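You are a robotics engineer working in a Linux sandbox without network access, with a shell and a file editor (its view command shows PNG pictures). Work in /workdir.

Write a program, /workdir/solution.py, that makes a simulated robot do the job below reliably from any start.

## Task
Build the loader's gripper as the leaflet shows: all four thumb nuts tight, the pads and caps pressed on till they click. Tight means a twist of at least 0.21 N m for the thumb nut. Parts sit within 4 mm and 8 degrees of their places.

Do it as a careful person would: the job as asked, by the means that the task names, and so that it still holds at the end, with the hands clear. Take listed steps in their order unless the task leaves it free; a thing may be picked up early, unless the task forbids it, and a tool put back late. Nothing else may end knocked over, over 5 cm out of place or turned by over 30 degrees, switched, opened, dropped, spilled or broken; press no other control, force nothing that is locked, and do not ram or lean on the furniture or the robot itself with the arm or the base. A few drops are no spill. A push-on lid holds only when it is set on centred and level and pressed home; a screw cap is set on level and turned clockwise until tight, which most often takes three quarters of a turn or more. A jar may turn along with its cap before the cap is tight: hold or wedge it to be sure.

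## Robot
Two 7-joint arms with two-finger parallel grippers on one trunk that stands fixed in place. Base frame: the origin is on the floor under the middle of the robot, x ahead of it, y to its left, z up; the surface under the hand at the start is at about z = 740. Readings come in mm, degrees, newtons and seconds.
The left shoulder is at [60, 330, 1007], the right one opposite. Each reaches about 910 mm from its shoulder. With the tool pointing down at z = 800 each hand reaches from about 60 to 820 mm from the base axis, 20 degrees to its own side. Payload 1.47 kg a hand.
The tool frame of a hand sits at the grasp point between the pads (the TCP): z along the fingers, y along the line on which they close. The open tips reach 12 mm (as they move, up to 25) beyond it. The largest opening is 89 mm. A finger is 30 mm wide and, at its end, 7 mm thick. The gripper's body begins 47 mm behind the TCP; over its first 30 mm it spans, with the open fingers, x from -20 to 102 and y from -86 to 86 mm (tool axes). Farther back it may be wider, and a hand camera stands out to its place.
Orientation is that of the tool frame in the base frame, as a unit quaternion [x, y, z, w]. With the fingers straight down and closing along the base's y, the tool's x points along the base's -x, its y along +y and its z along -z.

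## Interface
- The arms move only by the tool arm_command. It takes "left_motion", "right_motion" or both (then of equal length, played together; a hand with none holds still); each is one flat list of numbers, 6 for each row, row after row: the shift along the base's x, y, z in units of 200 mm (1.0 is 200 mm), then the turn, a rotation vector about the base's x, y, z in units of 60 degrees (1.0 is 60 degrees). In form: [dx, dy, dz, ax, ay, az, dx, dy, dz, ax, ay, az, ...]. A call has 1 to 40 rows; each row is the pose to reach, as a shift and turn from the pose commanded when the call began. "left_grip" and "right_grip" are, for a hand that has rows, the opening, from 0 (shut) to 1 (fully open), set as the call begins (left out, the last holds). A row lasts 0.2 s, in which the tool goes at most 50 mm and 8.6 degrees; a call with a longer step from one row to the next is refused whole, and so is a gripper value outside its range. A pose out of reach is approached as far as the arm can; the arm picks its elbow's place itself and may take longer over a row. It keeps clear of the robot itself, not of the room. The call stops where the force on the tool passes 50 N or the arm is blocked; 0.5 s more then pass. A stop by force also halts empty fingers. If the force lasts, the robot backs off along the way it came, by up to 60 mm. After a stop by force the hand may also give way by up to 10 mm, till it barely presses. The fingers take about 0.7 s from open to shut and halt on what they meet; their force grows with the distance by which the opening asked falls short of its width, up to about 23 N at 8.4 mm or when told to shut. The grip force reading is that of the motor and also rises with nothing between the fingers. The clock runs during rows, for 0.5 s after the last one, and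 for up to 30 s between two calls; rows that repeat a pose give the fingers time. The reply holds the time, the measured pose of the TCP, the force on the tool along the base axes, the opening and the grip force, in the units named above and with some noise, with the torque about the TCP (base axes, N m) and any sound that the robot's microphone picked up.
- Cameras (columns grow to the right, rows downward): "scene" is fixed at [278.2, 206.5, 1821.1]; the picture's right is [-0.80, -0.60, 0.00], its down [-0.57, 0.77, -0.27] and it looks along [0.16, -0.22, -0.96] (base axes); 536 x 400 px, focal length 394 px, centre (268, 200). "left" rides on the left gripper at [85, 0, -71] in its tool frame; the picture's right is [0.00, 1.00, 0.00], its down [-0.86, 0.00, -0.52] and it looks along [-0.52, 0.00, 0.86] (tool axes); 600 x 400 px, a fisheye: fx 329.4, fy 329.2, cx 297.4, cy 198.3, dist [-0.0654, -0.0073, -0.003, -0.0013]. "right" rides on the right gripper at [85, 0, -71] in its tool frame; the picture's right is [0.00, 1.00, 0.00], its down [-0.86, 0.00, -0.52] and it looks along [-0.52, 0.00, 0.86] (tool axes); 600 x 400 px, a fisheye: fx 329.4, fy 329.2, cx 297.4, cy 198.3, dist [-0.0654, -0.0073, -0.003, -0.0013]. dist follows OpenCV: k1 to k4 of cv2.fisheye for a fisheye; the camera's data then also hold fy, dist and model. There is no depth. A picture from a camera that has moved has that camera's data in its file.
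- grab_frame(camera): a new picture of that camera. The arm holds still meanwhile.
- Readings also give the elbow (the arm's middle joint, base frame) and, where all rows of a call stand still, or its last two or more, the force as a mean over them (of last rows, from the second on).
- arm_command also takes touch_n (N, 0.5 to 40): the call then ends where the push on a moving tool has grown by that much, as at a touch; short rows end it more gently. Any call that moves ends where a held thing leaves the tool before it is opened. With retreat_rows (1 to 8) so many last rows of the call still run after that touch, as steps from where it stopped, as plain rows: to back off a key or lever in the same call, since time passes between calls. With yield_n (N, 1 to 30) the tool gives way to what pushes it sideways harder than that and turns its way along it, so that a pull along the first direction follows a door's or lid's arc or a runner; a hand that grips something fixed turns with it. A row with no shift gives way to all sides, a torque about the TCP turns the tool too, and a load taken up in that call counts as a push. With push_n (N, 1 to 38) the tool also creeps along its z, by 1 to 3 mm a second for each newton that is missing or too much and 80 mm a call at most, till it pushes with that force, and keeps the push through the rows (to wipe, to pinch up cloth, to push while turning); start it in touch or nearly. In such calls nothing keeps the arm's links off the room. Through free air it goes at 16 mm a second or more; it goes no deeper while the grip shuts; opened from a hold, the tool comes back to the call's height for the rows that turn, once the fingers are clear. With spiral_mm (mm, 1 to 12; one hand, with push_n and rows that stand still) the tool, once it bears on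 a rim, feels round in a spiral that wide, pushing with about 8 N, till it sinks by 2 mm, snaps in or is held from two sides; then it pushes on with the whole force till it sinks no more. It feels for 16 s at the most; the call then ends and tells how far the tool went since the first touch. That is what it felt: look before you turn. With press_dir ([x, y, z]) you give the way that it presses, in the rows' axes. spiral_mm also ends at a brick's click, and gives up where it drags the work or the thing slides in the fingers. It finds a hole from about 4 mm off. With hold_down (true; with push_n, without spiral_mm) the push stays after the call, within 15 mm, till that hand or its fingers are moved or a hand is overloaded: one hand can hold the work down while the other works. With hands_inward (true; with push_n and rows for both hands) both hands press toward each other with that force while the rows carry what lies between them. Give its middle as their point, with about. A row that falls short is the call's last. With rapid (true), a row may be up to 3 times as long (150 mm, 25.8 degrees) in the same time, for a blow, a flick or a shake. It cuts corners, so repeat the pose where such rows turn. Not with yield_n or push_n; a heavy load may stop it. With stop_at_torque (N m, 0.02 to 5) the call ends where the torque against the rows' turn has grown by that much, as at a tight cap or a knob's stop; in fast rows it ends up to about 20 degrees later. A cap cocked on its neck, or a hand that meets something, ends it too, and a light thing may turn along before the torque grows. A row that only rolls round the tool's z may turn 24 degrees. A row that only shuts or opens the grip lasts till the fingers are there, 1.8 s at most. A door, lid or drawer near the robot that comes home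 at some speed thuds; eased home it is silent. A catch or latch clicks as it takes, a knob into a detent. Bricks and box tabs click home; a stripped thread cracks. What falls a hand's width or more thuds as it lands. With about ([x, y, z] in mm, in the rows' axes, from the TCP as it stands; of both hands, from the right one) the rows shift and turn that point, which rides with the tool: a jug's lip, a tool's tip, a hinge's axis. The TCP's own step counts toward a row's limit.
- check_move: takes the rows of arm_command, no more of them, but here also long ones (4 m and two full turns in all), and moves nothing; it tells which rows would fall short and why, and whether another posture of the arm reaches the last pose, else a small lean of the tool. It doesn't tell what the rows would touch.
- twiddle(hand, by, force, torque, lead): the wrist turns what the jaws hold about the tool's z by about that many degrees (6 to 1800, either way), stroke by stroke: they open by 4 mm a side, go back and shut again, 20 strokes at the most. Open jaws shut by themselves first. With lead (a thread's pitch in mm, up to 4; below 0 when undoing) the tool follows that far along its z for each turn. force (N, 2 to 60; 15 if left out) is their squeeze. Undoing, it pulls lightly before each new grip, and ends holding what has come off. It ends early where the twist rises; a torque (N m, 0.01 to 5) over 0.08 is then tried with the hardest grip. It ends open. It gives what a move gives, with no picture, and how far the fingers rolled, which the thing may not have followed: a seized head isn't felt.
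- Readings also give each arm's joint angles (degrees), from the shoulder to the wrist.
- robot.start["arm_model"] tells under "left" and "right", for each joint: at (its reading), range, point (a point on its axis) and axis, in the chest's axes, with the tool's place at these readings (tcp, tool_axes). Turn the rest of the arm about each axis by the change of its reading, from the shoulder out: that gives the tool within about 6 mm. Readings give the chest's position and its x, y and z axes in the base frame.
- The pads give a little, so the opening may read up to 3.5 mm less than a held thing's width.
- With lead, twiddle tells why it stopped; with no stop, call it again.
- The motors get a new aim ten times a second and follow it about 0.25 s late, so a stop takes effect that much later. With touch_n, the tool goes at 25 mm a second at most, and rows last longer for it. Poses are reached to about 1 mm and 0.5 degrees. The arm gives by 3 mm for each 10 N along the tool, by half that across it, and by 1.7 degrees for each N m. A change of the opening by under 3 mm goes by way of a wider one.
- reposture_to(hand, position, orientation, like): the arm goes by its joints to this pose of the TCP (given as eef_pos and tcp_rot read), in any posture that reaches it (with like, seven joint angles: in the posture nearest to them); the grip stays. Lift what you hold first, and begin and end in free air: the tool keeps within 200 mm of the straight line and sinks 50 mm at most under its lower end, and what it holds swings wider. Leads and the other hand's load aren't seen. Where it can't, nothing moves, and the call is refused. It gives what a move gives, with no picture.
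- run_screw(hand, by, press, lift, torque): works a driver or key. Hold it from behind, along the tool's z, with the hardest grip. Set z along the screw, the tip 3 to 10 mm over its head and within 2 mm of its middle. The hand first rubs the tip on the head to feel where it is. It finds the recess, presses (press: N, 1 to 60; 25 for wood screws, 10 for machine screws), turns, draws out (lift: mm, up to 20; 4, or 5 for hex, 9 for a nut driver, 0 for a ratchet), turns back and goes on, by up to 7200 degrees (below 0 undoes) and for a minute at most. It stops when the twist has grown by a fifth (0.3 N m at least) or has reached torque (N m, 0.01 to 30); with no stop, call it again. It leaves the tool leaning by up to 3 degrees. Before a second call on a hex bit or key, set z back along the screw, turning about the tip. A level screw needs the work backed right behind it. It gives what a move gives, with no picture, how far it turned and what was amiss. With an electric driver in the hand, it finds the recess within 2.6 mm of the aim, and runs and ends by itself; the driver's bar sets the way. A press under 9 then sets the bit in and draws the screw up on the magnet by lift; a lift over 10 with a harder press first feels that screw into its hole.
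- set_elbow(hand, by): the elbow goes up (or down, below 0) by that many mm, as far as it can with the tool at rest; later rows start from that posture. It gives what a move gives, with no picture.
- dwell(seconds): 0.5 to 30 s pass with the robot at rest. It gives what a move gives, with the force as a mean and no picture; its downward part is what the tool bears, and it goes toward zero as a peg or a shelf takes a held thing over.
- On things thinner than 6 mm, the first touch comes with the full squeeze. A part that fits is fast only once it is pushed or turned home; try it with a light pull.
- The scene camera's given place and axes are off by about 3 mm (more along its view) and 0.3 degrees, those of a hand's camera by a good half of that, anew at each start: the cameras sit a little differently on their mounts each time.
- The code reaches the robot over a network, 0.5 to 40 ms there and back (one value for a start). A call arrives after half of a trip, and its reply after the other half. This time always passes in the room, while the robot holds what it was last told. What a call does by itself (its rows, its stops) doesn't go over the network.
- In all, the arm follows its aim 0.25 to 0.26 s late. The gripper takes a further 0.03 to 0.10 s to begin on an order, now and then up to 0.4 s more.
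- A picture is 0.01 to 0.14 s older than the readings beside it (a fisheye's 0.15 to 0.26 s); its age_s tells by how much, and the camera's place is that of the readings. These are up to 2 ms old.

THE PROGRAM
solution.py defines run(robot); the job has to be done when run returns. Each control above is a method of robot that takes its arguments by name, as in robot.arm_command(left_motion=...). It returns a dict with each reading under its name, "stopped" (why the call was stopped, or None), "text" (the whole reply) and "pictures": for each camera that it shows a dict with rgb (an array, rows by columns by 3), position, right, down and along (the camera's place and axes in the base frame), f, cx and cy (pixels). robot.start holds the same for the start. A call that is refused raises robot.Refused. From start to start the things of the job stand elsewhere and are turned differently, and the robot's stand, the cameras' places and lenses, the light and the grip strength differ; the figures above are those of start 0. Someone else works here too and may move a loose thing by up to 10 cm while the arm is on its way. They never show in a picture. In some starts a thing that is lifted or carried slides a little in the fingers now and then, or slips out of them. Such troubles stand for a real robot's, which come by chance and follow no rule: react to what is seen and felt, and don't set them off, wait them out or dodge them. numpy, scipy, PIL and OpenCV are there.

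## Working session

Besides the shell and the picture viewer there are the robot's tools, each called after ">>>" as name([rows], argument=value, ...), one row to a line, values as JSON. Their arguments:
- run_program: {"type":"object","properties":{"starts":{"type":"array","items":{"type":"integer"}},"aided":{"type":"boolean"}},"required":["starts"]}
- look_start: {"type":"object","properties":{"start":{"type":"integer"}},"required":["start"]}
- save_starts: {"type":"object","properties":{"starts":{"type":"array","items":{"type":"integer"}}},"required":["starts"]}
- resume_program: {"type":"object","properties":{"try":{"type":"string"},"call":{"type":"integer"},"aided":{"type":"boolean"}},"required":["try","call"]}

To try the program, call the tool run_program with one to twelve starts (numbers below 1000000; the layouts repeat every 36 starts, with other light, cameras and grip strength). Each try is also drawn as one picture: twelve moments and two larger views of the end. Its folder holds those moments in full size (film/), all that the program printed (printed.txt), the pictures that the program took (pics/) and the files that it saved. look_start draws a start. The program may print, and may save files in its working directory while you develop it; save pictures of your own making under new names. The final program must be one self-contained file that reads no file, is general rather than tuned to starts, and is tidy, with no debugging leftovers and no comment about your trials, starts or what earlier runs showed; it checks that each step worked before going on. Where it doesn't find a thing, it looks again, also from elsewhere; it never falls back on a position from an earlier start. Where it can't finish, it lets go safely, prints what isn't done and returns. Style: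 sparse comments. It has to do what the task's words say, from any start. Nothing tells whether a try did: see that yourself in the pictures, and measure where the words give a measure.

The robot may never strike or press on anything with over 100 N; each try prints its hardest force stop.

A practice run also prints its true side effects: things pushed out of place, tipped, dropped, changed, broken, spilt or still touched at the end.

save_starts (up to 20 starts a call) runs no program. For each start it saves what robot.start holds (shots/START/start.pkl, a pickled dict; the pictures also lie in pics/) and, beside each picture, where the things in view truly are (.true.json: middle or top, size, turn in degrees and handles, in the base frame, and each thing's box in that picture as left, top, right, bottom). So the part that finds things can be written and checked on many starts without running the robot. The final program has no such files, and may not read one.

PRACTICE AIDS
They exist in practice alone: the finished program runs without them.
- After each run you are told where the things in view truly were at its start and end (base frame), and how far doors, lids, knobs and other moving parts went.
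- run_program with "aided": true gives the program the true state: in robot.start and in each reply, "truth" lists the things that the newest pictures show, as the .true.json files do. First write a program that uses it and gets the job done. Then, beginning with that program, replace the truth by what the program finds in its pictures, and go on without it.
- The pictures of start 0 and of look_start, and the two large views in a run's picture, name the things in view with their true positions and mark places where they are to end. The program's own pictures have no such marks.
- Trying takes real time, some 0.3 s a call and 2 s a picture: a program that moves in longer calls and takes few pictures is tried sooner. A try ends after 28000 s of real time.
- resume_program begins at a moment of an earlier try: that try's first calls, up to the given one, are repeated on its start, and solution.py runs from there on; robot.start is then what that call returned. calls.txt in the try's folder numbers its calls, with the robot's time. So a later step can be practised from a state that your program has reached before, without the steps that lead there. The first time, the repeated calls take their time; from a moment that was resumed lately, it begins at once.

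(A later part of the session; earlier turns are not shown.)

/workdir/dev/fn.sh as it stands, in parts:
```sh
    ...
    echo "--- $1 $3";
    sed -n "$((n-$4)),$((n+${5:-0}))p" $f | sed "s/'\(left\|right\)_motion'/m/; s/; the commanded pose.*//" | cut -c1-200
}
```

```bash
cd /workdir; for f in runs/0{18,20,21,23,27,29}_*/log.txt; do grep -H "twid" $f | sed "s/runs\///; s/\/log.txt: *#[0-9]* t=[0-9.]* / /; s/twid {.*0.3} -> //; s/F \[.*\] w/w/; s/the twist at the wrist rose to the torque asked for/TIGHT/; s/'stops so far': [^,]*, //; s/'head pan.*\], //" ; done > /tmp/tw.txt; wc -l /tmp/tw.txt; grep "\[7[01][0-9]\.[0-9], -2[0-9]\.[0-9], 8[78]" /tmp/tw.txt | cut -c1-220; echo; grep -v TIGHT /tmp/tw.txt | sed "s/.*j3\/7 \[[^]]*\]//; s/{.*//" | sort | uniq -c
```

```text
728 /tmp/tw.txt
018_start14 r [711.9, -24.7, 875.1] w 41.5 j3/7 [-2.6, 64.7]  {'fingers rolled': 1000.0, 'strokes': 7}
018_start14 r [709.5, -24.7, 873.1] w 41.5 j3/7 [-14.7, 152.6]  {'fingers rolled': 990.0, 'strokes': 7}
018_start14 r [710.5, -25.8, 873.0] w 41.5 j3/7 [-6.4, 95.4] TIGHT {'fingers rolled': 135.0, 'strokes': 3}
020_start18 r [710.4, -24.9, 874.7] w 41.6 j3/7 [-1.9, 50.3]  {'fingers rolled': 1000.0, 'strokes': 7}
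020_start18 r [711.4, -24.9, 872.7] w 41.6 j3/7 [-14.3, 148.1]  {'fingers rolled': 1000.0, 'strokes': 7}
020_start18 r [710.9, -25.3, 872.4] w 41.6 j3/7 [0.5, 36.1] TIGHT {'fingers rolled': 141.0, 'strokes': 4}
021_start28 r [711.1, -24.1, 878.3] w 41.4 j3/7 [-13.9, 155.2]  {'fingers rolled': 700.0, 'strokes': 7}
021_start28 r [710.3, -23.7, 877.8] w 41.4 j3/7 [-4.6, 61.2]  {'fingers rolled': 823.0, 'strokes': 6}
021_start28 r [711.4, -24.8, 877.8] w 41.4 j3/7 [57.1, -126.5]  {'fingers rolled': 539.0, 'strokes': 7}
021_start28 r [711.3, -24.8, 877.0] w 41.4 j3/7 [45.5, -153.8] TIGHT {'fingers rolled': 186.0, 'strokes': 7}
029_start9014 r [710.7, -25.1, 878.1] w 41.5 j3/7 [-11.6, 152.7]  {'fingers rolled': 940.0, 'strokes': 6}
029_start9014 r [710.4, -24.6, 876.5] w 41.5 j3/7 [-12.7, 153.4]  {'fingers rolled': 900.0, 'strokes': 6}
029_start9014 r [709.4, -24.3, 875.6] w 41.5 j3/7 [-3.3, 74.7] TIGHT {'fingers rolled': 311.0, 'strokes': 4}
029_start9018 r [712.3, -24.9, 876.4] w 41.0 j3/7 [-0.6, 35.9]  {'fingers rolled': 887.0, 'strokes': 7}
029_start9018 r [711.0, -25.1, 875.9] w 41.7 j3/7 [32.0, -128.1]  {'fingers rolled': 335.0, 'strokes': 9}
029_start9018 r [711.3, -24.8, 877.2] w 27.7 j3/7 [38.2, -134.8] the arm has no room for the strokes {'fingers rolled': 225.0, 'strokes': 8}
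029_start9028 r [710.2, -25.5, 877.8] w 41.5 j3/7 [-14.5, 152.2]  {'fingers rolled': 700.0, 'strokes': 7}
029_start9028 r [711.2, -25.0, 874.4] w 41.5 j3/7 [-13.9, 152.8]  {'fingers rolled': 900.0, 'strokes': 6}
029_start9028 r [711.0, -25.0, 872.3] w 41.5 j3/7 [10.1, -29.2] TIGHT {'fingers rolled': 569.0, 'strokes': 6}
029_start9050 r [711.2, -23.9, 876.4] w 41.8 j3/7 [-11.0, 138.1]  {'fingers rolled': 1000.0, 'strokes': 7}
029_start9050 r [710.6, -25.7, 874.1] w 41.8 j3/7 [-13.5, 157.7]  {'fingers rolled': 920.0, 'strokes': 6}
029_start9050 r [710.9, -25.1, 873.3] w 41.8 j3/7 [6.0, 6.1] TIGHT {'fingers rolled': 260.0, 'strokes': 4}

    485   
      3  the arm has no room for the strokes 
```

```bash
cd /workdir; python3 - <<'E'
import re,ast,collections
R=[]
for l in open('/tmp/tw.txt'):
    m=re.match(r'(\S+) (\w) (\[.*?\]) w (\S+) j3/7 (\[.*?\])(.*)\{(.*)\}',l)
    if not m: print(l); continue
    p=ast.literal_eval(m[3]); j=ast.literal_eval(m[5]); d=ast.literal_eval('{'+m[7]+'}')
    sh=(60,330 if m[2]=='l' else -330); r=((p[0]-sh[0])**2+(p[1]-sh[1])**2)**.5
    R.append((round(r),round(p[2]),m[2],j,d.get('fingers rolled'),d.get('strokes'),'TIGHT' in l,m[1]))
G=collections.defaultdict(list)
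for r in R: G[(r[0]//10*10,r[1]>860)].append(r)
for k in sorted(G):
    g=G[k]; n=[x for x in g if not x[6]]
    print(k,len(g),'tight',sum(x[6] for x in g),'max|j3|',max(abs(x[3][0]) for x in g),'min roll/stroke',min([round(x[4]/x[5]) for x in n],default=0))
E
```

```text
(390, False) 6 tight 2 max|j3| 7.7 min roll/stroke 143
(470, False) 6 tight 2 max|j3| 23.7 min roll/stroke 143
(490, True) 23 tight 8 max|j3| 14.6 min roll/stroke 141
(500, True) 4 tight 1 max|j3| 7.7 min roll/stroke 143
(520, True) 6 tight 2 max|j3| 6.5 min roll/stroke 143
(540, True) 3 tight 1 max|j3| 9.8 min roll/stroke 143
(550, False) 33 tight 12 max|j3| 43.5 min roll/stroke 143
(550, True) 15 tight 5 max|j3| 46.7 min roll/stroke 143
(560, True) 60 tight 20 max|j3| 35.7 min roll/stroke 141
(570, False) 27 tight 9 max|j3| 29.3 min roll/stroke 143
(580, False) 6 tight 2 max|j3| 38.2 min roll/stroke 143
(580, True) 30 tight 10 max|j3| 19.7 min roll/stroke 141
(590, False) 3 tight 1 max|j3| 38.4 min roll/stroke 150
(590, True) 6 tight 2 max|j3| 13.3 min roll/stroke 150
(600, True) 12 tight 4 max|j3| 18.7 min roll/stroke 143
(610, False) 40 tight 14 max|j3| 37.9 min roll/stroke 143
(610, True) 12 tight 4 max|j3| 16.4 min roll/stroke 143
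(620, False) 39 tight 13 max|j3| 38.6 min roll/stroke 143
(620, True) 10 tight 3 max|j3| 41.6 min roll/stroke 143
(630, False) 27 tight 9 max|j3| 23.1 min roll/stroke 143
(630, True) 59 tight 20 max|j3| 23.1 min roll/stroke 141
(640, False) 44 tight 15 max|j3| 27.6 min roll/stroke 143
(650, False) 22 tight 7 max|j3| 23.3 min roll/stroke 143
(650, True) 42 tight 14 max|j3| 25.7 min roll/stroke 141
(660, False) 20 tight 7 max|j3| 35.2 min roll/stroke 143
(670, False) 13 tight 4 max|j3| 21.9 min roll/stroke 143
(670, True) 6 tight 2 max|j3| 32.7 min roll/stroke 150
(680, False) 9 tight 3 max|j3| 18.6 min roll/stroke 141
(690, False) 30 tight 10 max|j3| 31.1 min roll/stroke 143
(690, True) 36 tight 12 max|j3| 21.1 min roll/stroke 141
(700, False) 39 tight 13 max|j3| 18.6 min roll/stroke 143
(710, False) 9 tight 2 max|j3| 61.3 min roll/stroke 19
(710, True) 19 tight 6 max|j3| 57.1 min roll/stroke 28
(720, False) 9 tight 1 max|j3| 14.0 min roll/stroke 34
(720, True) 3 tight 0 max|j3| 11.0 min roll/stroke 127
```

```bash
cd /workdir; python3 - <<'E'
import re,ast,collections
for l in open('/tmp/tw.txt'):
    m=re.match(r'(\S+) (\w) (\[.*?\]) w (\S+) j3/7 (\[.*?\])(.*)\{(.*)\}',l)
    p=ast.literal_eval(m[3]); sh=(60,330 if m[2]=='l' else -330); r=((p[0]-sh[0])**2+(p[1]-sh[1])**2)**.5
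    if r>=708 and not (p[2]>860 and abs(p[0]-711)<3 and abs(p[1]+25)<3): print(round(r),l.strip()[:170])
E
grep -n "no room" /tmp/tw.txt | cut -c1-200; f=runs/029_start9018/log.txt; grep -n "twid\|SEAT thumb" -B1 $f | sed "s/'\(left\|right\)_motion'/m/; s/; the commanded pose.*//; s/{'head pan.*//" | cut -c1-220 | tail -22; cat runs/029_start9018/calls.txt | sed -n '500,510p' | cut -c1-300
```

```text
708 018_start1 r [615.1, 109.9, 836.4] w 41.1 j3/7 [-18.1, 162.8]  {'fingers rolled': 1000.0, 'strokes': 6}
708 018_start1 r [615.1, 109.9, 834.3] w 41.6 j3/7 [3.2, 34.4] TIGHT {'fingers rolled': 285.0, 'strokes': 4}
709 018_start10 r [615.5, 109.9, 836.5] w 41.0 j3/7 [-4.9, 77.3]  {'fingers rolled': 1000.0, 'strokes': 7}
708 018_start10 r [615.3, 109.6, 834.1] w 41.0 j3/7 [6.8, 4.4] TIGHT {'fingers rolled': 184.0, 'strokes': 4}
708 018_start11 r [615.1, 109.9, 836.1] w 41.9 j3/7 [-9.3, 121.1]  {'fingers rolled': 1000.0, 'strokes': 7}
723 018_start14 r [634.7, 108.3, 837.1] w 41.4 j3/7 [4.0, 33.4]  {'fingers rolled': 1000.0, 'strokes': 7}
725 018_start14 r [635.3, 110.6, 835.2] w 41.4 j3/7 [-10.5, 129.8]  {'fingers rolled': 1000.0, 'strokes': 7}
723 018_start14 r [633.9, 110.0, 835.3] w 41.4 j3/7 [-3.1, 79.6] TIGHT {'fingers rolled': 162.0, 'strokes': 3}
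724 018_start18 r [634.6, 109.8, 838.7] w 41.7 j3/7 [-11.1, 175.5]  {'fingers rolled': 700.0, 'strokes': 7}
724 018_start18 r [634.4, 110.1, 836.7] w 41.7 j3/7 [13.6, -91.1]  {'fingers rolled': 697.0, 'strokes': 7}
725 018_start18 r [635.5, 110.5, 835.9] w 41.7 j3/7 [13.1, -115.9]  {'fingers rolled': 339.0, 'strokes': 10}
724 018_start18 r [634.0, 110.9, 834.8] w 41.7 j3/7 [14.0, -127.4]  {'fingers rolled': 405.0, 'strokes': 10}
718 018_start19 r [585.2, 160.1, 836.3] w 41.7 j3/7 [1.8, 39.0]  {'fingers rolled': 1000.0, 'strokes': 7}
717 018_start19 r [583.3, 160.4, 835.4] w 41.7 j3/7 [-2.0, 55.5]  {'fingers rolled': 937.0, 'strokes': 7}
718 018_start19 r [584.6, 160.7, 837.7] w 27.9 j3/7 [-1.5, -103.3] the arm has no room for the strokes {'fingers rolled': 149.0, 'strokes': 8}
720 018_start5 r [665.5, 59.2, 838.8] w 41.6 j3/7 [0.6, 40.6]  {'fingers rolled': 1000.0, 'strokes': 7}
721 018_start5 r [665.3, 60.9, 835.5] w 41.6 j3/7 [-13.2, 137.1]  {'fingers rolled': 1000.0, 'strokes': 7}
719 018_start5 r [664.7, 59.1, 834.1] w 41.6 j3/7 [-5.9, 86.3] TIGHT {'fingers rolled': 155.0, 'strokes': 3}
719 018_start6 r [585.6, 160.2, 837.1] w 41.0 j3/7 [5.7, 10.1]  {'fingers rolled': 1000.0, 'strokes': 7}
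719 018_start6 r [585.6, 160.7, 833.6] w 41.0 j3/7 [-7.4, 107.1]  {'fingers rolled': 1000.0, 'strokes': 7}
718 018_start6 r [584.6, 159.5, 833.5] w 41.2 j3/7 [0.6, 51.8] TIGHT {'fingers rolled': 155.0, 'strokes': 3}
718 018_start9 r [585.4, 159.5, 836.1] w 41.1 j3/7 [-6.7, 104.4]  {'fingers rolled': 977.0, 'strokes': 7}
717 018_start9 r [584.3, 159.3, 835.3] w 27.6 j3/7 [-61.3, 175.6] the arm has no room for the strokes {'fingers rolled': 100.0, 'strokes': 5}
708 020_start0 r [615.0, 109.8, 837.5] w 41.4 j3/7 [-11.9, 149.6]  {'fingers rolled': 940.0, 'strokes': 6}
709 020_start0 r [614.9, 111.1, 834.4] w 41.4 j3/7 [-15.7, 158.9]  {'fingers rolled': 910.0, 'strokes': 6}
708 020_start0 r [615.1, 109.8, 834.2] w 41.4 j3/7 [5.1, 25.9] TIGHT {'fingers rolled': 311.0, 'strokes': 5}
708 020_start11 r [614.9, 109.8, 836.1] w 41.5 j3/7 [-18.6, 162.7]  {'fingers rolled': 1000.0, 'strokes': 6}
709 020_start11 r [615.4, 110.2, 834.0] w 41.5 j3/7 [-15.3, 154.5]  {'fingers rolled': 890.0, 'strokes': 6}
709 020_start11 r [615.9, 109.9, 832.8] w 41.5 j3/7 [2.5, 35.3] TIGHT {'fingers rolled': 285.0, 'strokes': 4}
708 020_start7 r [615.0, 109.6, 837.7] w 41.4 j3/7 [5.0, 18.9]  {'fingers rolled': 1000.0, 'strokes': 7}
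708 020_start7 r [615.1, 109.9, 834.8] w 41.4 j3/7 [-3.8, 81.1] TIGHT {'fingers rolled': 194.0, 'strokes': 4}
709 021_start31 r [614.9, 110.6, 837.2] w 41.1 j3/7 [-5.0, 92.3]  {'fingers rolled': 1000.0, 'strokes': 7}
708 021_start31 r [614.9, 110.1, 834.6] w 41.1 j3/7 [-15.5, 159.1]  {'fingers rolled': 970.0, 'strokes': 6}
709 021_start31 r [615.3, 110.7, 834.9] w 41.9 j3/7 [12.6, -37.4] TIGHT {'fingers rolled': 208.0, 'strokes': 4}
708 023_start397 r [615.2, 109.8, 836.7] w 41.3 j3/7 [-1.3, 63.0]  {'fingers rolled': 1000.0, 'strokes': 7}
709 023_start397 r [615.5, 110.0, 833.5] w 41.6 j3/7 [-6.8, 102.3] TIGHT {'fingers rolled': 135.0, 'strokes': 4}
708 027_start5011 r [615.2, 109.9, 836.9] w 41.3 j3/7 [-12.1, 154.4]  {'fingers rolled': 960.0, 'strokes': 6}
708 027_start5011 r [615.0, 110.0, 834.9] w 41.3 j3/7 [-15.0, 154.1]  {'fingers rolled': 900.0, 'strokes': 6}
708 027_start5011 r [615.4, 109.7, 833.8] w 41.5 j3/7 [-1.3, 64.8] TIGHT {'fingers rolled': 311.0, 'strokes': 4}
62:018_start19 r [584.6, 160.7, 837.7] w 27.9 j3/7 [-1.5, -103.3] the arm has no room for the strokes {'fingers rolled': 149.0, 'strokes': 8}
119:018_start9 r [584.3, 159.3, 835.3] w 27.6 j3/7 [-61.3, 175.6] the arm has no room for the strokes {'fingers rolled': 100.0, 'strokes': 5}
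680:029_start9018 r [711.3, -24.8, 877.2] w 27.7 j3/7 [38.2, -134.8] the arm has no room for the strokes {'fingers rolled': 225.0, 'strokes': 8}
142-  #96 t=180.8 l arm_ {'touch_n': 8, m: ([0.0, 0.0, -22.2, 0.0, -0.0, -0.0], 14)} -> [714.9, 108.8, 840.1] F [-1.1, -1.7, 6.1] M [0.01, 0.22, -0.02] w 27.9 j3/7 [-9.1, 105.4]  
143:SEAT thumb nut 6.95
144:  #97 t=232.8 l twid {'by': 1000, 'lead': 1.25, 'torque': 0.3} -> [715.2, 109.8, 836.8] F [-0.1, 0.6, -0.2] M [0.04, -0.01, -0.02] w 41.6 j3/7 [31.1, -160.5]  {'fingers rolled': 1000.0, 'strokes': 6}
145:  #98 t=292.9 l twid {'by': 1000, 'lead': 1.25, 'torque': 0.3} -> [715.1, 109.7, 834.9] F [-0.3, 0.3, 0.0] M [0.03, -0.03, 0.03] w 41.6 j3/7 [29.5, -161.1]  {'fingers rolled': 900.0, 'strokes': 6}
146:  #99 t=325.6 l twid {'by': 1000, 'lead': 1.25, 'torque': 0.3} -> [714.8, 110.4, 834.8] F [-0.5, -0.1, -1.4] M [0.0, 0.0, -0.03] w 41.6 j3/7 [7.2, -32.4] the twist at the wrist rose to the torque asked for {'fingers 
--
193-  #134 t=383.8 l arm_ {'touch_n': 8, m: ([0.0, -0.0, -22.2, 0.0, 0.0, -0.0], 14)} -> [636.2, 111.1, 839.5] F [-0.7, 1.9, 1.5] M [0.04, -0.04, 0.01] w 28.1 j3/7 [-0.6, -114.4] stopped in row 14 (left hand): TOUCH
194:SEAT thumb nut 7.48
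195:  #135 t=450.5 l twid {'by': 1000, 'lead': 1.25, 'torque': 0.3} -> [635.3, 109.4, 836.5] F [-0.2, 0.0, -0.1] M [-0.02, -0.03, -0.03] w 41.8 j3/7 [7.2, -31.1]  {'fingers rolled': 1000.0, 'strokes': 7}
196:  #136 t=512.8 l twid {'by': 1000, 'lead': 1.25, 'torque': 0.3} -> [636.1, 110.4, 833.1] F [0.6, 0.3, 0.5] M [0.01, 0.0, 0.02] w 41.8 j3/7 [29.4, -121.5]  {'fingers rolled': 1000.0, 'strokes': 7}
197:  #137 t=536.5 l twid {'by': 1000, 'lead': 1.25, 'torque': 0.3} -> [634.5, 109.4, 832.8] F [0.0, -0.2, -0.8] M [0.0, -0.02, 0.0] w 41.8 j3/7 [20.2, -73.2] the twist at the wrist rose to the torque asked for {'fingers
--
696-  #503 t=1175.9 r arm_ {'touch_n': 8, m: ([0.8, 0.4, -22.2, -0.6, 1.4, 0.0], 14)} -> [710.4, -25.5, 877.9] F [7.3, 3.9, -1.0] M [-0.09, 0.08, -0.02] w 28.2 j3/7 [6.6, 57.2] stopped in row 10 (right hand): TOUCH
697:SEAT thumb nut 8.35
698:  #504 t=1238.0 r twid {'by': 1000, 'lead': 1.25, 'torque': 0.3} -> [712.3, -24.9, 876.4] F [0.2, -0.2, 0.2] M [0.02, 0.02, -0.04] w 41.0 j3/7 [-0.6, 35.9]  {'stops so far': 1, 'fingers rolled': 887.0, 'strokes': 7}
699:  #505 t=1301.8 r twid {'by': 1000, 'lead': 1.25, 'torque': 0.3} -> [711.0, -25.1, 875.9] F [-0.4, -0.3, 0.1] M [0.0, 0.03, 0.0] w 41.7 j3/7 [32.0, -128.1]  {'stops so far': 1, 'fingers rolled': 335.0, 'strokes': 9}
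700:  #506 t=1349.0 r twid {'by': 1000, 'lead': 1.25, 'torque': 0.3} -> [711.3, -24.8, 877.2] F [6.2, 2.7, -0.4] M [-0.31, 0.01, 0.01] w 27.7 j3/7 [38.2, -134.8] the arm has no room for the strokes {'stops so far': 1, 'f
500 1168.8 s arm_command
501 1170.7 s reposture_to
502 1173.3 s arm_command
503 1175.9 s arm_command
504 1238.0 s twiddle
505 1301.8 s twiddle
506 1349.0 s twiddle
507 1351.2 s arm_command
508 1352.4 s arm_command
509 1353.5 s arm_command
510 1355.4 s reposture_to
```

```bash
cd /workdir; ls; ls src dev; wc -l src/*; cat dev/build.sh
```

```text
dev
old
pics
runs
shots
solution.py
src
start0
v
dev:
base0.py
build.sh
caltest.py
caltest2.py
cam.py
common.py
crop.py
devlog.py
digest.sh
droptest.py
dry.py
e1.py
e2.py
e3.py
edit.py
endcheck.py
fitdims.py
fitround.py
fix0.pkl
fn.sh
inject.py
kin.py
layouts
list.py
mc.py
mc14.py
push.py
resume.sh
seats.py
sheet.py
sheetdt.py
slides.py
t.py
t2.py
tails.py
x1.py
x2.py
x3.py
x4.py
x5.py

src:
a_head.py
b_solid.py
c_models.py
d_view.py
e_find.py
f_bench.py
g_stray.py
h_hand.py
i_mover.py
j_grips.py
k_lookout.py
l_job.py
    90 src/a_head.py
   165 src/b_solid.py
    89 src/c_models.py
   176 src/d_view.py
   138 src/e_find.py
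   214 src/f_bench.py
   149 src/g_stray.py
   205 src/h_hand.py
   150 src/i_mover.py
   249 src/j_grips.py
   125 src/k_lookout.py
   389 src/l_job.py
  2139 total
#!/bin/bash
# build.sh final | dev [extra.py]
cd /workdir
if [ "$1" = final ]; then cat src/*.py | grep -v '#DEV' > solution.py; else cat src/*.py dev/devlog.py $2 > solution.py; fi
python3 -c "import ast;ast.parse(open('solution.py').read())" && wc -l solution.py
```

```bash
cd /workdir; cat src/l_job.py
```

```text
# ---------------------------------------------------------------- handling one part

PITCH, TWIST = 1.25, 0.3
# tops: heights of the pins that it goes over; proud: how far above its seat it stops before it is screwed or pressed on
Step = namedtuple("Step", "kind seat tops proud", defaults=[0.0])


class Handler(Lookout):
    def choose(self, parts, seat):
        """One of these parts, a grip, and None if that takes it to its seat, else the holds that would."""
        finishers, options = self.finishers(parts[0], seat), []
        for part, hand in product(parts, self.hands):
            for grip in self.grips(hand, part):
                cost = min((c for c, h, hold in finishers if h is hand and np.allclose(hold, grip.hold, atol=0.1)), default=np.inf)
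                options.append((grip.cost + min(cost, 30) + 0.5 * hand.parked, part, grip, None if cost < 30 else finishers))
        if min((option[0] for option in options), default=np.inf) > 40:
            options += [(grip.cost + 30, part, grip, finishers) for part in parts for grip in [self.rescue(part)] if grip]
        return min(options, key=lambda option: option[0], default=(0, parts[0], None, None))[1:]

    def close_on(self, hand, T, opening, width, slack):
        """Bring the fingers down beside a thing and shut them."""
        hand.unhindered(hand.line(hand.leaned(shifted(T, 42 * upward(T)), 1)))
        if hand.line(hand.leaned(T, 1), step=5, touch_n=4)["stopped"]:
            hand.by(45 * upward(T))
            raise Trouble("the fingers met something on their way down")
        hand.grip(0)
        if not max(width - 4 - slack, 3) < hand.opening() < width + 0.5 + slack:
            hand.grip(opening)
            hand.by(45 * upward(T))
            raise Trouble("the fingers missed")

    def pick(self, part, grip):
        hand, bench = grip.hand, self.bench
        G = inverse(part.T) @ grip.tool
        plain = np.allclose(G @ grip.hold, np.eye(4), atol=0.1) and tilt_of(part.T) < 1
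        self.failed.append(grip.tool)
        self.spread(hand, grip.opening)
        self.travel(hand, shifted(grip.tool, 58 * upward(grip.tool)))
        before = part.T  #DEV
        view = hand.look()
        shown = bench.study(view, part.centre(), 190, 1.2)
        show(view, [part.thing()] + bench.things(part), 'pre')  #DEV
        note('pre', part.kind, part.T[:3, 3], part.T[:3, 3] - before[:3, 3], heading(part.T[:, 0]))  #DEV
        if part not in shown and (part.seen_from > 200 or bench.in_sight(view, part) > 0.7):
            bench.distrust(part)
            raise Trouble(f"the {part.kind} isn't where it was")
        if bench.turned_over(view, part):
            part.T = flipped(part.solids, part.T)
            raise Trouble(f"the {part.kind} stands on its head")
        T = part.T @ G
        if self.cost(hand, T, grip.opening, bench.things(part), 1.0) == np.inf:
            raise Trouble(f"the {part.kind} needs another grip")
        self.close_on(hand, T, grip.opening, grip.width, 1 if plain else 10)
        hand.load, hand.hold, hand.width, part.doubt = part, grip.hold, hand.opening(), 0 if plain else 12
        self.failed.pop()
        bench.lose(part)
        if plain:
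            view = hand.look()
            part.T, support, _ = fit([view], part.solids, part.T, part.play(1.5, 2), bench.things())
            hand.hold = inverse(view.tool) @ part.T
            show(view, [part.thing()], 'grip')  #DEV
            note('hold', hand.hold[:3, 3], grip.hold[:3, 3], turn_vector(hand.hold[:3, :3] @ G[:3, :3]), support)  #DEV

    def foot(self, hand):
        return (hand.tool() @ hand.hold)[2, 3]

    def holding_at(self, hand, S):
        """The tool pose that has the load at S, or leaning about its foot if the arm's reach demands it."""
        return hand.leaned(S @ inverse(hand.hold), 2, S[:3, 3])

    def sink(self, hand, S, marks, by, touch):
        """Lower the load toward S, and `by` beyond, till it bears; slowly near the marked heights."""
        z, way = (hand.aim @ hand.hold)[2, 3], []
        while z > S[2, 3] - by + 0.01:
            z -= min(z - S[2, 3] + by, np.clip(min(abs(z - mark) for mark in marks) - 2.5, 1, 3))
            way.append(self.holding_at(hand, raised(S, z - S[2, 3])))
        for done in range(0, len(way), 40):
            if hand.rows([offset(hand.aim, T) for T in way[done:done + 40]], touch_n=touch)["stopped"]:
                return

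    def check_slide(self, hand):
        """See whether the load has slid down between the fingers, and allow for it."""
        part, view = hand.load, hand.look()
        T = view.tool @ hand.hold
        hit = max((fit([view], part.solids, raised(T, -h), (0.15, 0.15, 1.5, 0, 0, 0), self.bench.built()) for h in (0, 2.5, 5, 7.5)), key=merit)
        note('slide', hit.T[:3, 3] - T[:3, 3], hit.support)  #DEV
        show(view, [(part.solids, hit.T)] + self.bench.built(), 'hand')  #DEV
        if hit.support > 0.45 and T[2, 3] - hit.T[2, 3] > 0.8:
            hand.hold = inverse(view.tool) @ raised(T, hit.T[2, 3] - T[2, 3])

    def over_pin(self, hand, step, S):
        """Hold a pad over its pin, and give its seat by a close picture: the lever swings away from a search by feel."""
        hand.line(self.holding_at(hand, raised(S, 16)), step=4)
        view = hand.look()
        view.covers.append((hand.load.solids, view.tool @ hand.hold))
        self.bench.refit_lever([view], min(self.bench.levers(), key=lambda p: apart(apply(p.T, [PAD_X, 0, 0]), S[:3, 3])), 2)
        note('over_pin', step.seat()[:3, 3] - S[:3, 3])  #DEV
        return pose(step.seat()[:3, 3], S[:3, :3])

    def insert(self, hand, step, S):
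        """Slide the held part down its pins."""
        tops, z = [TABLE + top for top in step.tops], S[2, 3] + step.proud
        hand.snapped, last = False, np.inf
        for aside in np.vstack([np.zeros((2, 2)), circle(0, 0, 1, 5)]):
            if step.kind == "jaw pad" and self.foot(hand) > z + 1.2:
                S = shifted(self.over_pin(hand, step, S), np.r_[aside, 0])
            self.sink(hand, S, tops + [z], 6 - step.proud, 8)
            note('SEAT', step.kind, self.foot(hand) - S[2, 3])  #DEV
            if self.foot(hand) > z + 1.2 and last == np.inf:
                self.check_slide(hand)
            now = self.foot(hand)
            if now < z + 1.2:
                hand.load.T = S
                return
            if now > last - 1 and step.kind != "jaw pad":
                hand.rows(np.zeros((3, 6)), push_n=12, spiral_mm=3)
                S = shifted(S, ((hand.tool() @ hand.hold)[:3, 3] - S[:3, 3]) * [1, 1, 0] * (self.foot(hand) < now - 1))
            last = now
        raise Trouble(f"the {step.kind} doesn't go onto its pins")

    def let_go(self, hand, spare=4):
        part, hand.load = hand.load, None
        if hand.opening() < hand.width + spare:
            hand.grip(hand.width + 2 * spare)
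        hand.line(hand.leaned(shifted(hand.aim, 40 * upward(hand.aim))), step=15)
        return part

    def set_down(self, hand, finishers=()):
        part, S = hand.load, self.clearing(hand, finishers)
        note('clearing', S[:3, 3], tilt_of(S), 'tool', 180 - tilt_of(S @ inverse(hand.hold)))  #DEV
        self.travel(hand, raised(S, 15 + part.doubt) @ inverse(hand.hold))
        self.sink(hand, S, [S[2, 3]], 5 + part.doubt, 2.5)
        note('SET', self.foot(hand) - S[2, 3])  #DEV
        self.let_go(hand, 6)
        part.T, part.seen_from = flat(*S[:2, 3], TABLE, heading(S[:, 0])), np.inf
        self.bench.last_seen = apply(S, middle(part.solids))
        if not part.doubt:
            self.bench.loose.append(part)

    def make_room(self, part):
        """Free a part that can't be gripped: take a neighbour away, or slide the part to a better place."""
        if self.move_neighbour(part, 25):
            return
        if stroke := self.shove(part):
            self.push(part, *stroke)
        elif not self.move_neighbour(part, 90):
            self.bench.distrust(part)
            raise Trouble(f"the {part.kind} can't be reached where it lies")

    def move_neighbour(self, part, within):
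        P = apply(part.T, skin(part.solids))
        gaps = {p: gap(P, [p.thing()], within) for p in self.bench.loose if p is not part}
        for other in sorted((p for p in gaps if gaps[p] < within), key=gaps.get):
            plain = [grip for hand in self.hands for grip in self.grips(hand, other)]
            if grip := min(plain, key=lambda grip: grip.cost) if plain else self.rescue(other):
                note('neighbour', other.kind, other.T[:3, 3])  #DEV
                self.pick(other, grip)
                self.set_down(grip.hand)
                self.hunt(other.kind)
                return True
        return False

    def push(self, part, hand, T, shift, end):
        self.spread(hand, 0)
        self.travel(hand, raised(T, 50))
        before = part.T
        self.bench.study(hand.look(), part.centre(), 190, 1.2)
        if part not in self.bench.loose or not same_place(part.kind, before, part.T, 3):
            return
        self.failed.append(T)
        if not hand.line(T, step=5, touch_n=4)["stopped"]:
            hand.by(shift, step=5, touch_n=10)
            hand.by(-4 * unit(shift))
            part.T = end
        self.bench.lose(part)
        hand.line(hand.leaned(raised(hand.aim, 50)))

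    def tighten(self, hand, step):
        part, hand.load = hand.load, None
        for _ in range(6):
            reply = hand.call("twiddle", None, hand=hand.name, by=1000, lead=PITCH, torque=TWIST)
            if reply["stopped"]:
                break
        hand.load = part
        if "twist" not in (reply["stopped"] or ""):
            self.bench.lose(self.let_go(hand))
            raise Trouble("the thumb nut didn't come tight")

    def press(self, hand, step):
        S = hand.load.T
        for force in (12, 18, 25, 32):
            if not hand.snapped:
                hand.by(-UP * (self.foot(hand) - S[2, 3] + 0.3 * force - 1), step=0.7, touch_n=force)
                note('PRESS', self.foot(hand) - S[2, 3], hand.snapped)  #DEV
        hand.line(self.holding_at(hand, S), step=1)
        if not hand.snapped:
            if not hand.by(7 * UP, step=1, touch_n=4)["stopped"]:
                raise Trouble(f"the {step.kind} didn't click")
            hand.line(self.holding_at(hand, S), step=1)


# ---------------------------------------------------------------- the job

LEVER_YAW = 4.95


class Job(Handler):
    def steps(self):
        def at(x, y, z, yaw=0.0):
            return lambda: self.bench.base @ flat(x, y, z, yaw)

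        def on(kind, side, x, y, z):
            post = apply(self.bench.base, [0, side * POST_Y, 0])
            return lambda: min((p.T for p in self.bench.fitted if p.kind == kind), key=lambda T: apart(T[:3, 3], post)) @ flat(x, y, z)

        def link(side):
            a, b = on("air cylinder", side, 67, side * 13, 22)()[:3, 3], on("finger lever", side, -32, 0, 12)()[:3, 3]
            note('pins', apart(a, b))  #DEV
            return flat(*(a + b) / 2, heading(b - a))

        return [
            Step("slide rail", at(DOWEL_X, 0, PLATE, 90), [DOWEL_TOP]),
            Step("air cylinder", at(STUD_X, 0, PLATE), [STUD_TOP]),
            *(Step("thumb nut", at(STUD_X, s * STUD_Y, 44), [STUD_TOP], 7.8) for s in SIDES),
            *(Step("flanged bush", at(0, s * POST_Y, PLATE), [POST_TOP]) for s in SIDES),
            *(Step("finger lever", at(0, s * POST_Y, 42, -s * LEVER_YAW), [POST_TOP, 54]) for s in SIDES),
            *(Step("toggle link", lambda s=s: link(s), [71.4, 69.5]) for s in SIDES),
            *(Step("spacer sleeve", at(0, s * POST_Y, 54), [POST_TOP]) for s in SIDES),
            Step("cover plate", at(-14, 0, 72), [POST_TOP]),
            *(Step("thumb nut", at(0, s * POST_Y, 82), [POST_TOP], 8.8) for s in SIDES),
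            *(Step("port cap", on("air cylinder", s, s * 22, 0, 32), [73.2], 5) for s in SIDES),
            *(Step("jaw pad", on("finger lever", s, PAD_X, 0, 12), [65.5], 5) for s in SIDES),
        ]

    def lever_seat(self, lever):
        side = np.sign((inverse(self.bench.base) @ lever.T)[1, 3])
        return self.bench.base @ flat(0, side * POST_Y, 42, -side * LEVER_YAW)

    def askew(self, lever):
        """How far the lever's tip is from its place."""
        return apart(*(apply(T, [PAD_X, 0, 0]) for T in (lever.T, self.lever_seat(lever))))

    def nudge(self, lever):
        """Take a fitted lever by its long arm and swing it back to its place."""
        seat, options = self.lever_seat(lever), []
        things = [p.thing() for p in self.bench.loose] + [t for t in self.bench.built(lever) if t[0] is not SHAPES["jaw pad"]]
        for hand, x, yaw in product(self.hands, (110, 95, 60, 40), (0, 180)):
            G = gripping(x, 0, yaw, 0, 3, 22)
            cost, opening = self.opened(hand, lever.T @ G, 23, things)
            options.append((cost + self.cost(hand, seat @ G, 30, things) + 2 * hand.parked - x / 20, hand, lever.T @ G, opening))
        cost, hand, T, opening = min(options, key=lambda option: option[0])
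        if cost == np.inf:
            raise NoWay("the finger lever can't be reached")
        self.spread(hand, opening)
        self.travel(hand, raised(T, 50))
        self.failed.append(T)
        self.close_on(hand, T, opening, 22, 3)
        self.failed.pop()
        way = offset(lever.T, seat)
        shares = np.linspace(0, 1, min(int(abs(way[5])) + 3, 40))[1:]
        hand.rows([offset(hand.aim, moved(T, way * share, lever.T[:3, 3])) for share in shares], touch_n=8)
        hand.grip(30)
        hand.by(45 * UP, step=15)
        lever.T = seat

    def straighten(self, limit):
        for lever in 3 * self.bench.levers():
            if self.askew(lever) > limit:
                note('straighten', self.askew(lever))  #DEV
                with suppress(Trouble):
                    self.nudge(lever)
                self.bench.pictures = self.tour(self.busy())

    def attempt(self, step, trusting):
        """One go at a step; False if the part isn't seen in its seat after it."""
        bench, seat = self.bench, step.seat()
        parts = [p for p in bench.loose if p.kind == step.kind]
        if not parts:
            raise Missing(f"no {step.kind} is to be found")
        on_pin = [p for p in parts if any(same_place(p.kind, p.T, raised(seat, h), 2) for h in np.linspace(0, step.proud, 4))]
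        if on_pin and not step.proud:
            part, hand, trusting = on_pin[0], self.busy(), True
            bench.lose(part)
        else:
            for part in on_pin:
                part.T = raised(seat, part.T[2, 3] - seat[2, 3])
            in_the_way = [p for p in parts if p.clearance(bench.built()) < 3]
            part, grip, finishers = self.choose(on_pin or in_the_way or parts, seat)
            if grip is None:
                self.make_room(part)
                return False
            hand = grip.hand
            note('choose', part.kind, part.T[:3, 3], hand.name, finishers is None, grip.cost, grip.opening, 'tilt', 180 - tilt_of(grip.tool))  #DEV
            self.pick(part, grip)
            if finishers is not None:
                self.set_down(hand, finishers)
                return False
            if not on_pin:
                seat = self.seating(hand, part, hand.hold, seat)[1]
                self.travel(hand, self.holding_at(hand, raised(seat, TABLE + step.tops[0] + 14 - seat[2, 3])))
            self.insert(hand, step, seat)
            if step.proud:
                (self.tighten if step.kind == "thumb nut" else self.press)(hand, step)
            self.let_go(hand)
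        bench.fitted.append(part)
        views = self.tour(hand)
        show(views[1], [part.thing()] + bench.built(part), 'done')  #DEV
        if not bench.seated(views, part) and not trusting:
            bench.lose(part)
            raise Unseen(f"the {part.kind} isn't seen in its seat")
        bench.pictures = views
        return True

    def mount(self, step):
        self.failed, trouble, trusting = [], None, False
        for _ in range(20):
            try:
                for hand in self.hands:
                    if hand.load:
                        self.set_down(hand)
                self.hunt(step.kind)
                if step.kind in ("toggle link", "jaw pad"):
                    if trouble:
                        self.tour(self.busy())
                    self.straighten(4)
                if self.attempt(step, trusting):
                    return
            except Trouble as error:
                if isinstance(error, Missing) and isinstance(trouble, Missing):
                    raise
                trouble, trusting = error, trusting or isinstance(error, Unseen)
                note('TROUBLE', trouble)  #DEV
                if isinstance(error, Dropped):
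                    hand = self.busy()
                    self.bench.last_seen = hand.aim[:3, 3]
                    hand.line(hand.leaned(raised(hand.aim, 50)))
        raise Trouble(f"the {step.kind} can't be fitted: {trouble or 'it gives no good grip'}")

    def withdraw(self):
        for hand in sorted(self.hands, key=lambda h: h.parked):
            try:
                if hand.load:
                    self.set_down(hand)
                if not hand.parked:
                    self.park(hand)
            except Trouble as trouble:
                print(f"The {hand.name} hand stays where it is: {trouble}.")

    def in_place(self, step, part):
        """Whether the last pictures show a part where it belongs; covered ones were checked as they went on."""
        if part.kind == "finger lever":
            return self.bench.seated(self.bench.pictures, part) and self.askew(part) < 3.5
        part.T = pose(step.seat()[:3, 3], part.T[:3, :3])
        return not step.proud or self.bench.seated(self.bench.pictures, part)

    def build(self):
        steps = self.steps()
        try:
            for step in steps:
                if steps.index(step) < len(self.bench.fitted): continue  #DEV
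                checkpoint(self, step.kind)  #DEV
                self.mount(step)
            checkpoint(self, 'end')  #DEV
            self.straighten(2)
        except Trouble as trouble:
            print(f"Stopped: {trouble}.")
        finally:
            self.withdraw()
        left = [step.kind for step in steps[len(self.bench.fitted):]]
        if left:
            print("Not fitted:", ", ".join(left))
        elif amiss := [part.kind for step, part in zip(steps, self.bench.fitted) if not self.in_place(step, part)]:
            print("Fitted, but not seen in place at the end:", ", ".join(amiss))
        else:
            print("The gripper is built.")


def run(robot):
    job = Job(robot)
    try:
        job.survey()
    except Trouble as trouble:
        print(f"Nothing is fitted: {trouble}.")
        if job.bench:
            job.withdraw()
    else:
        job.build()
```

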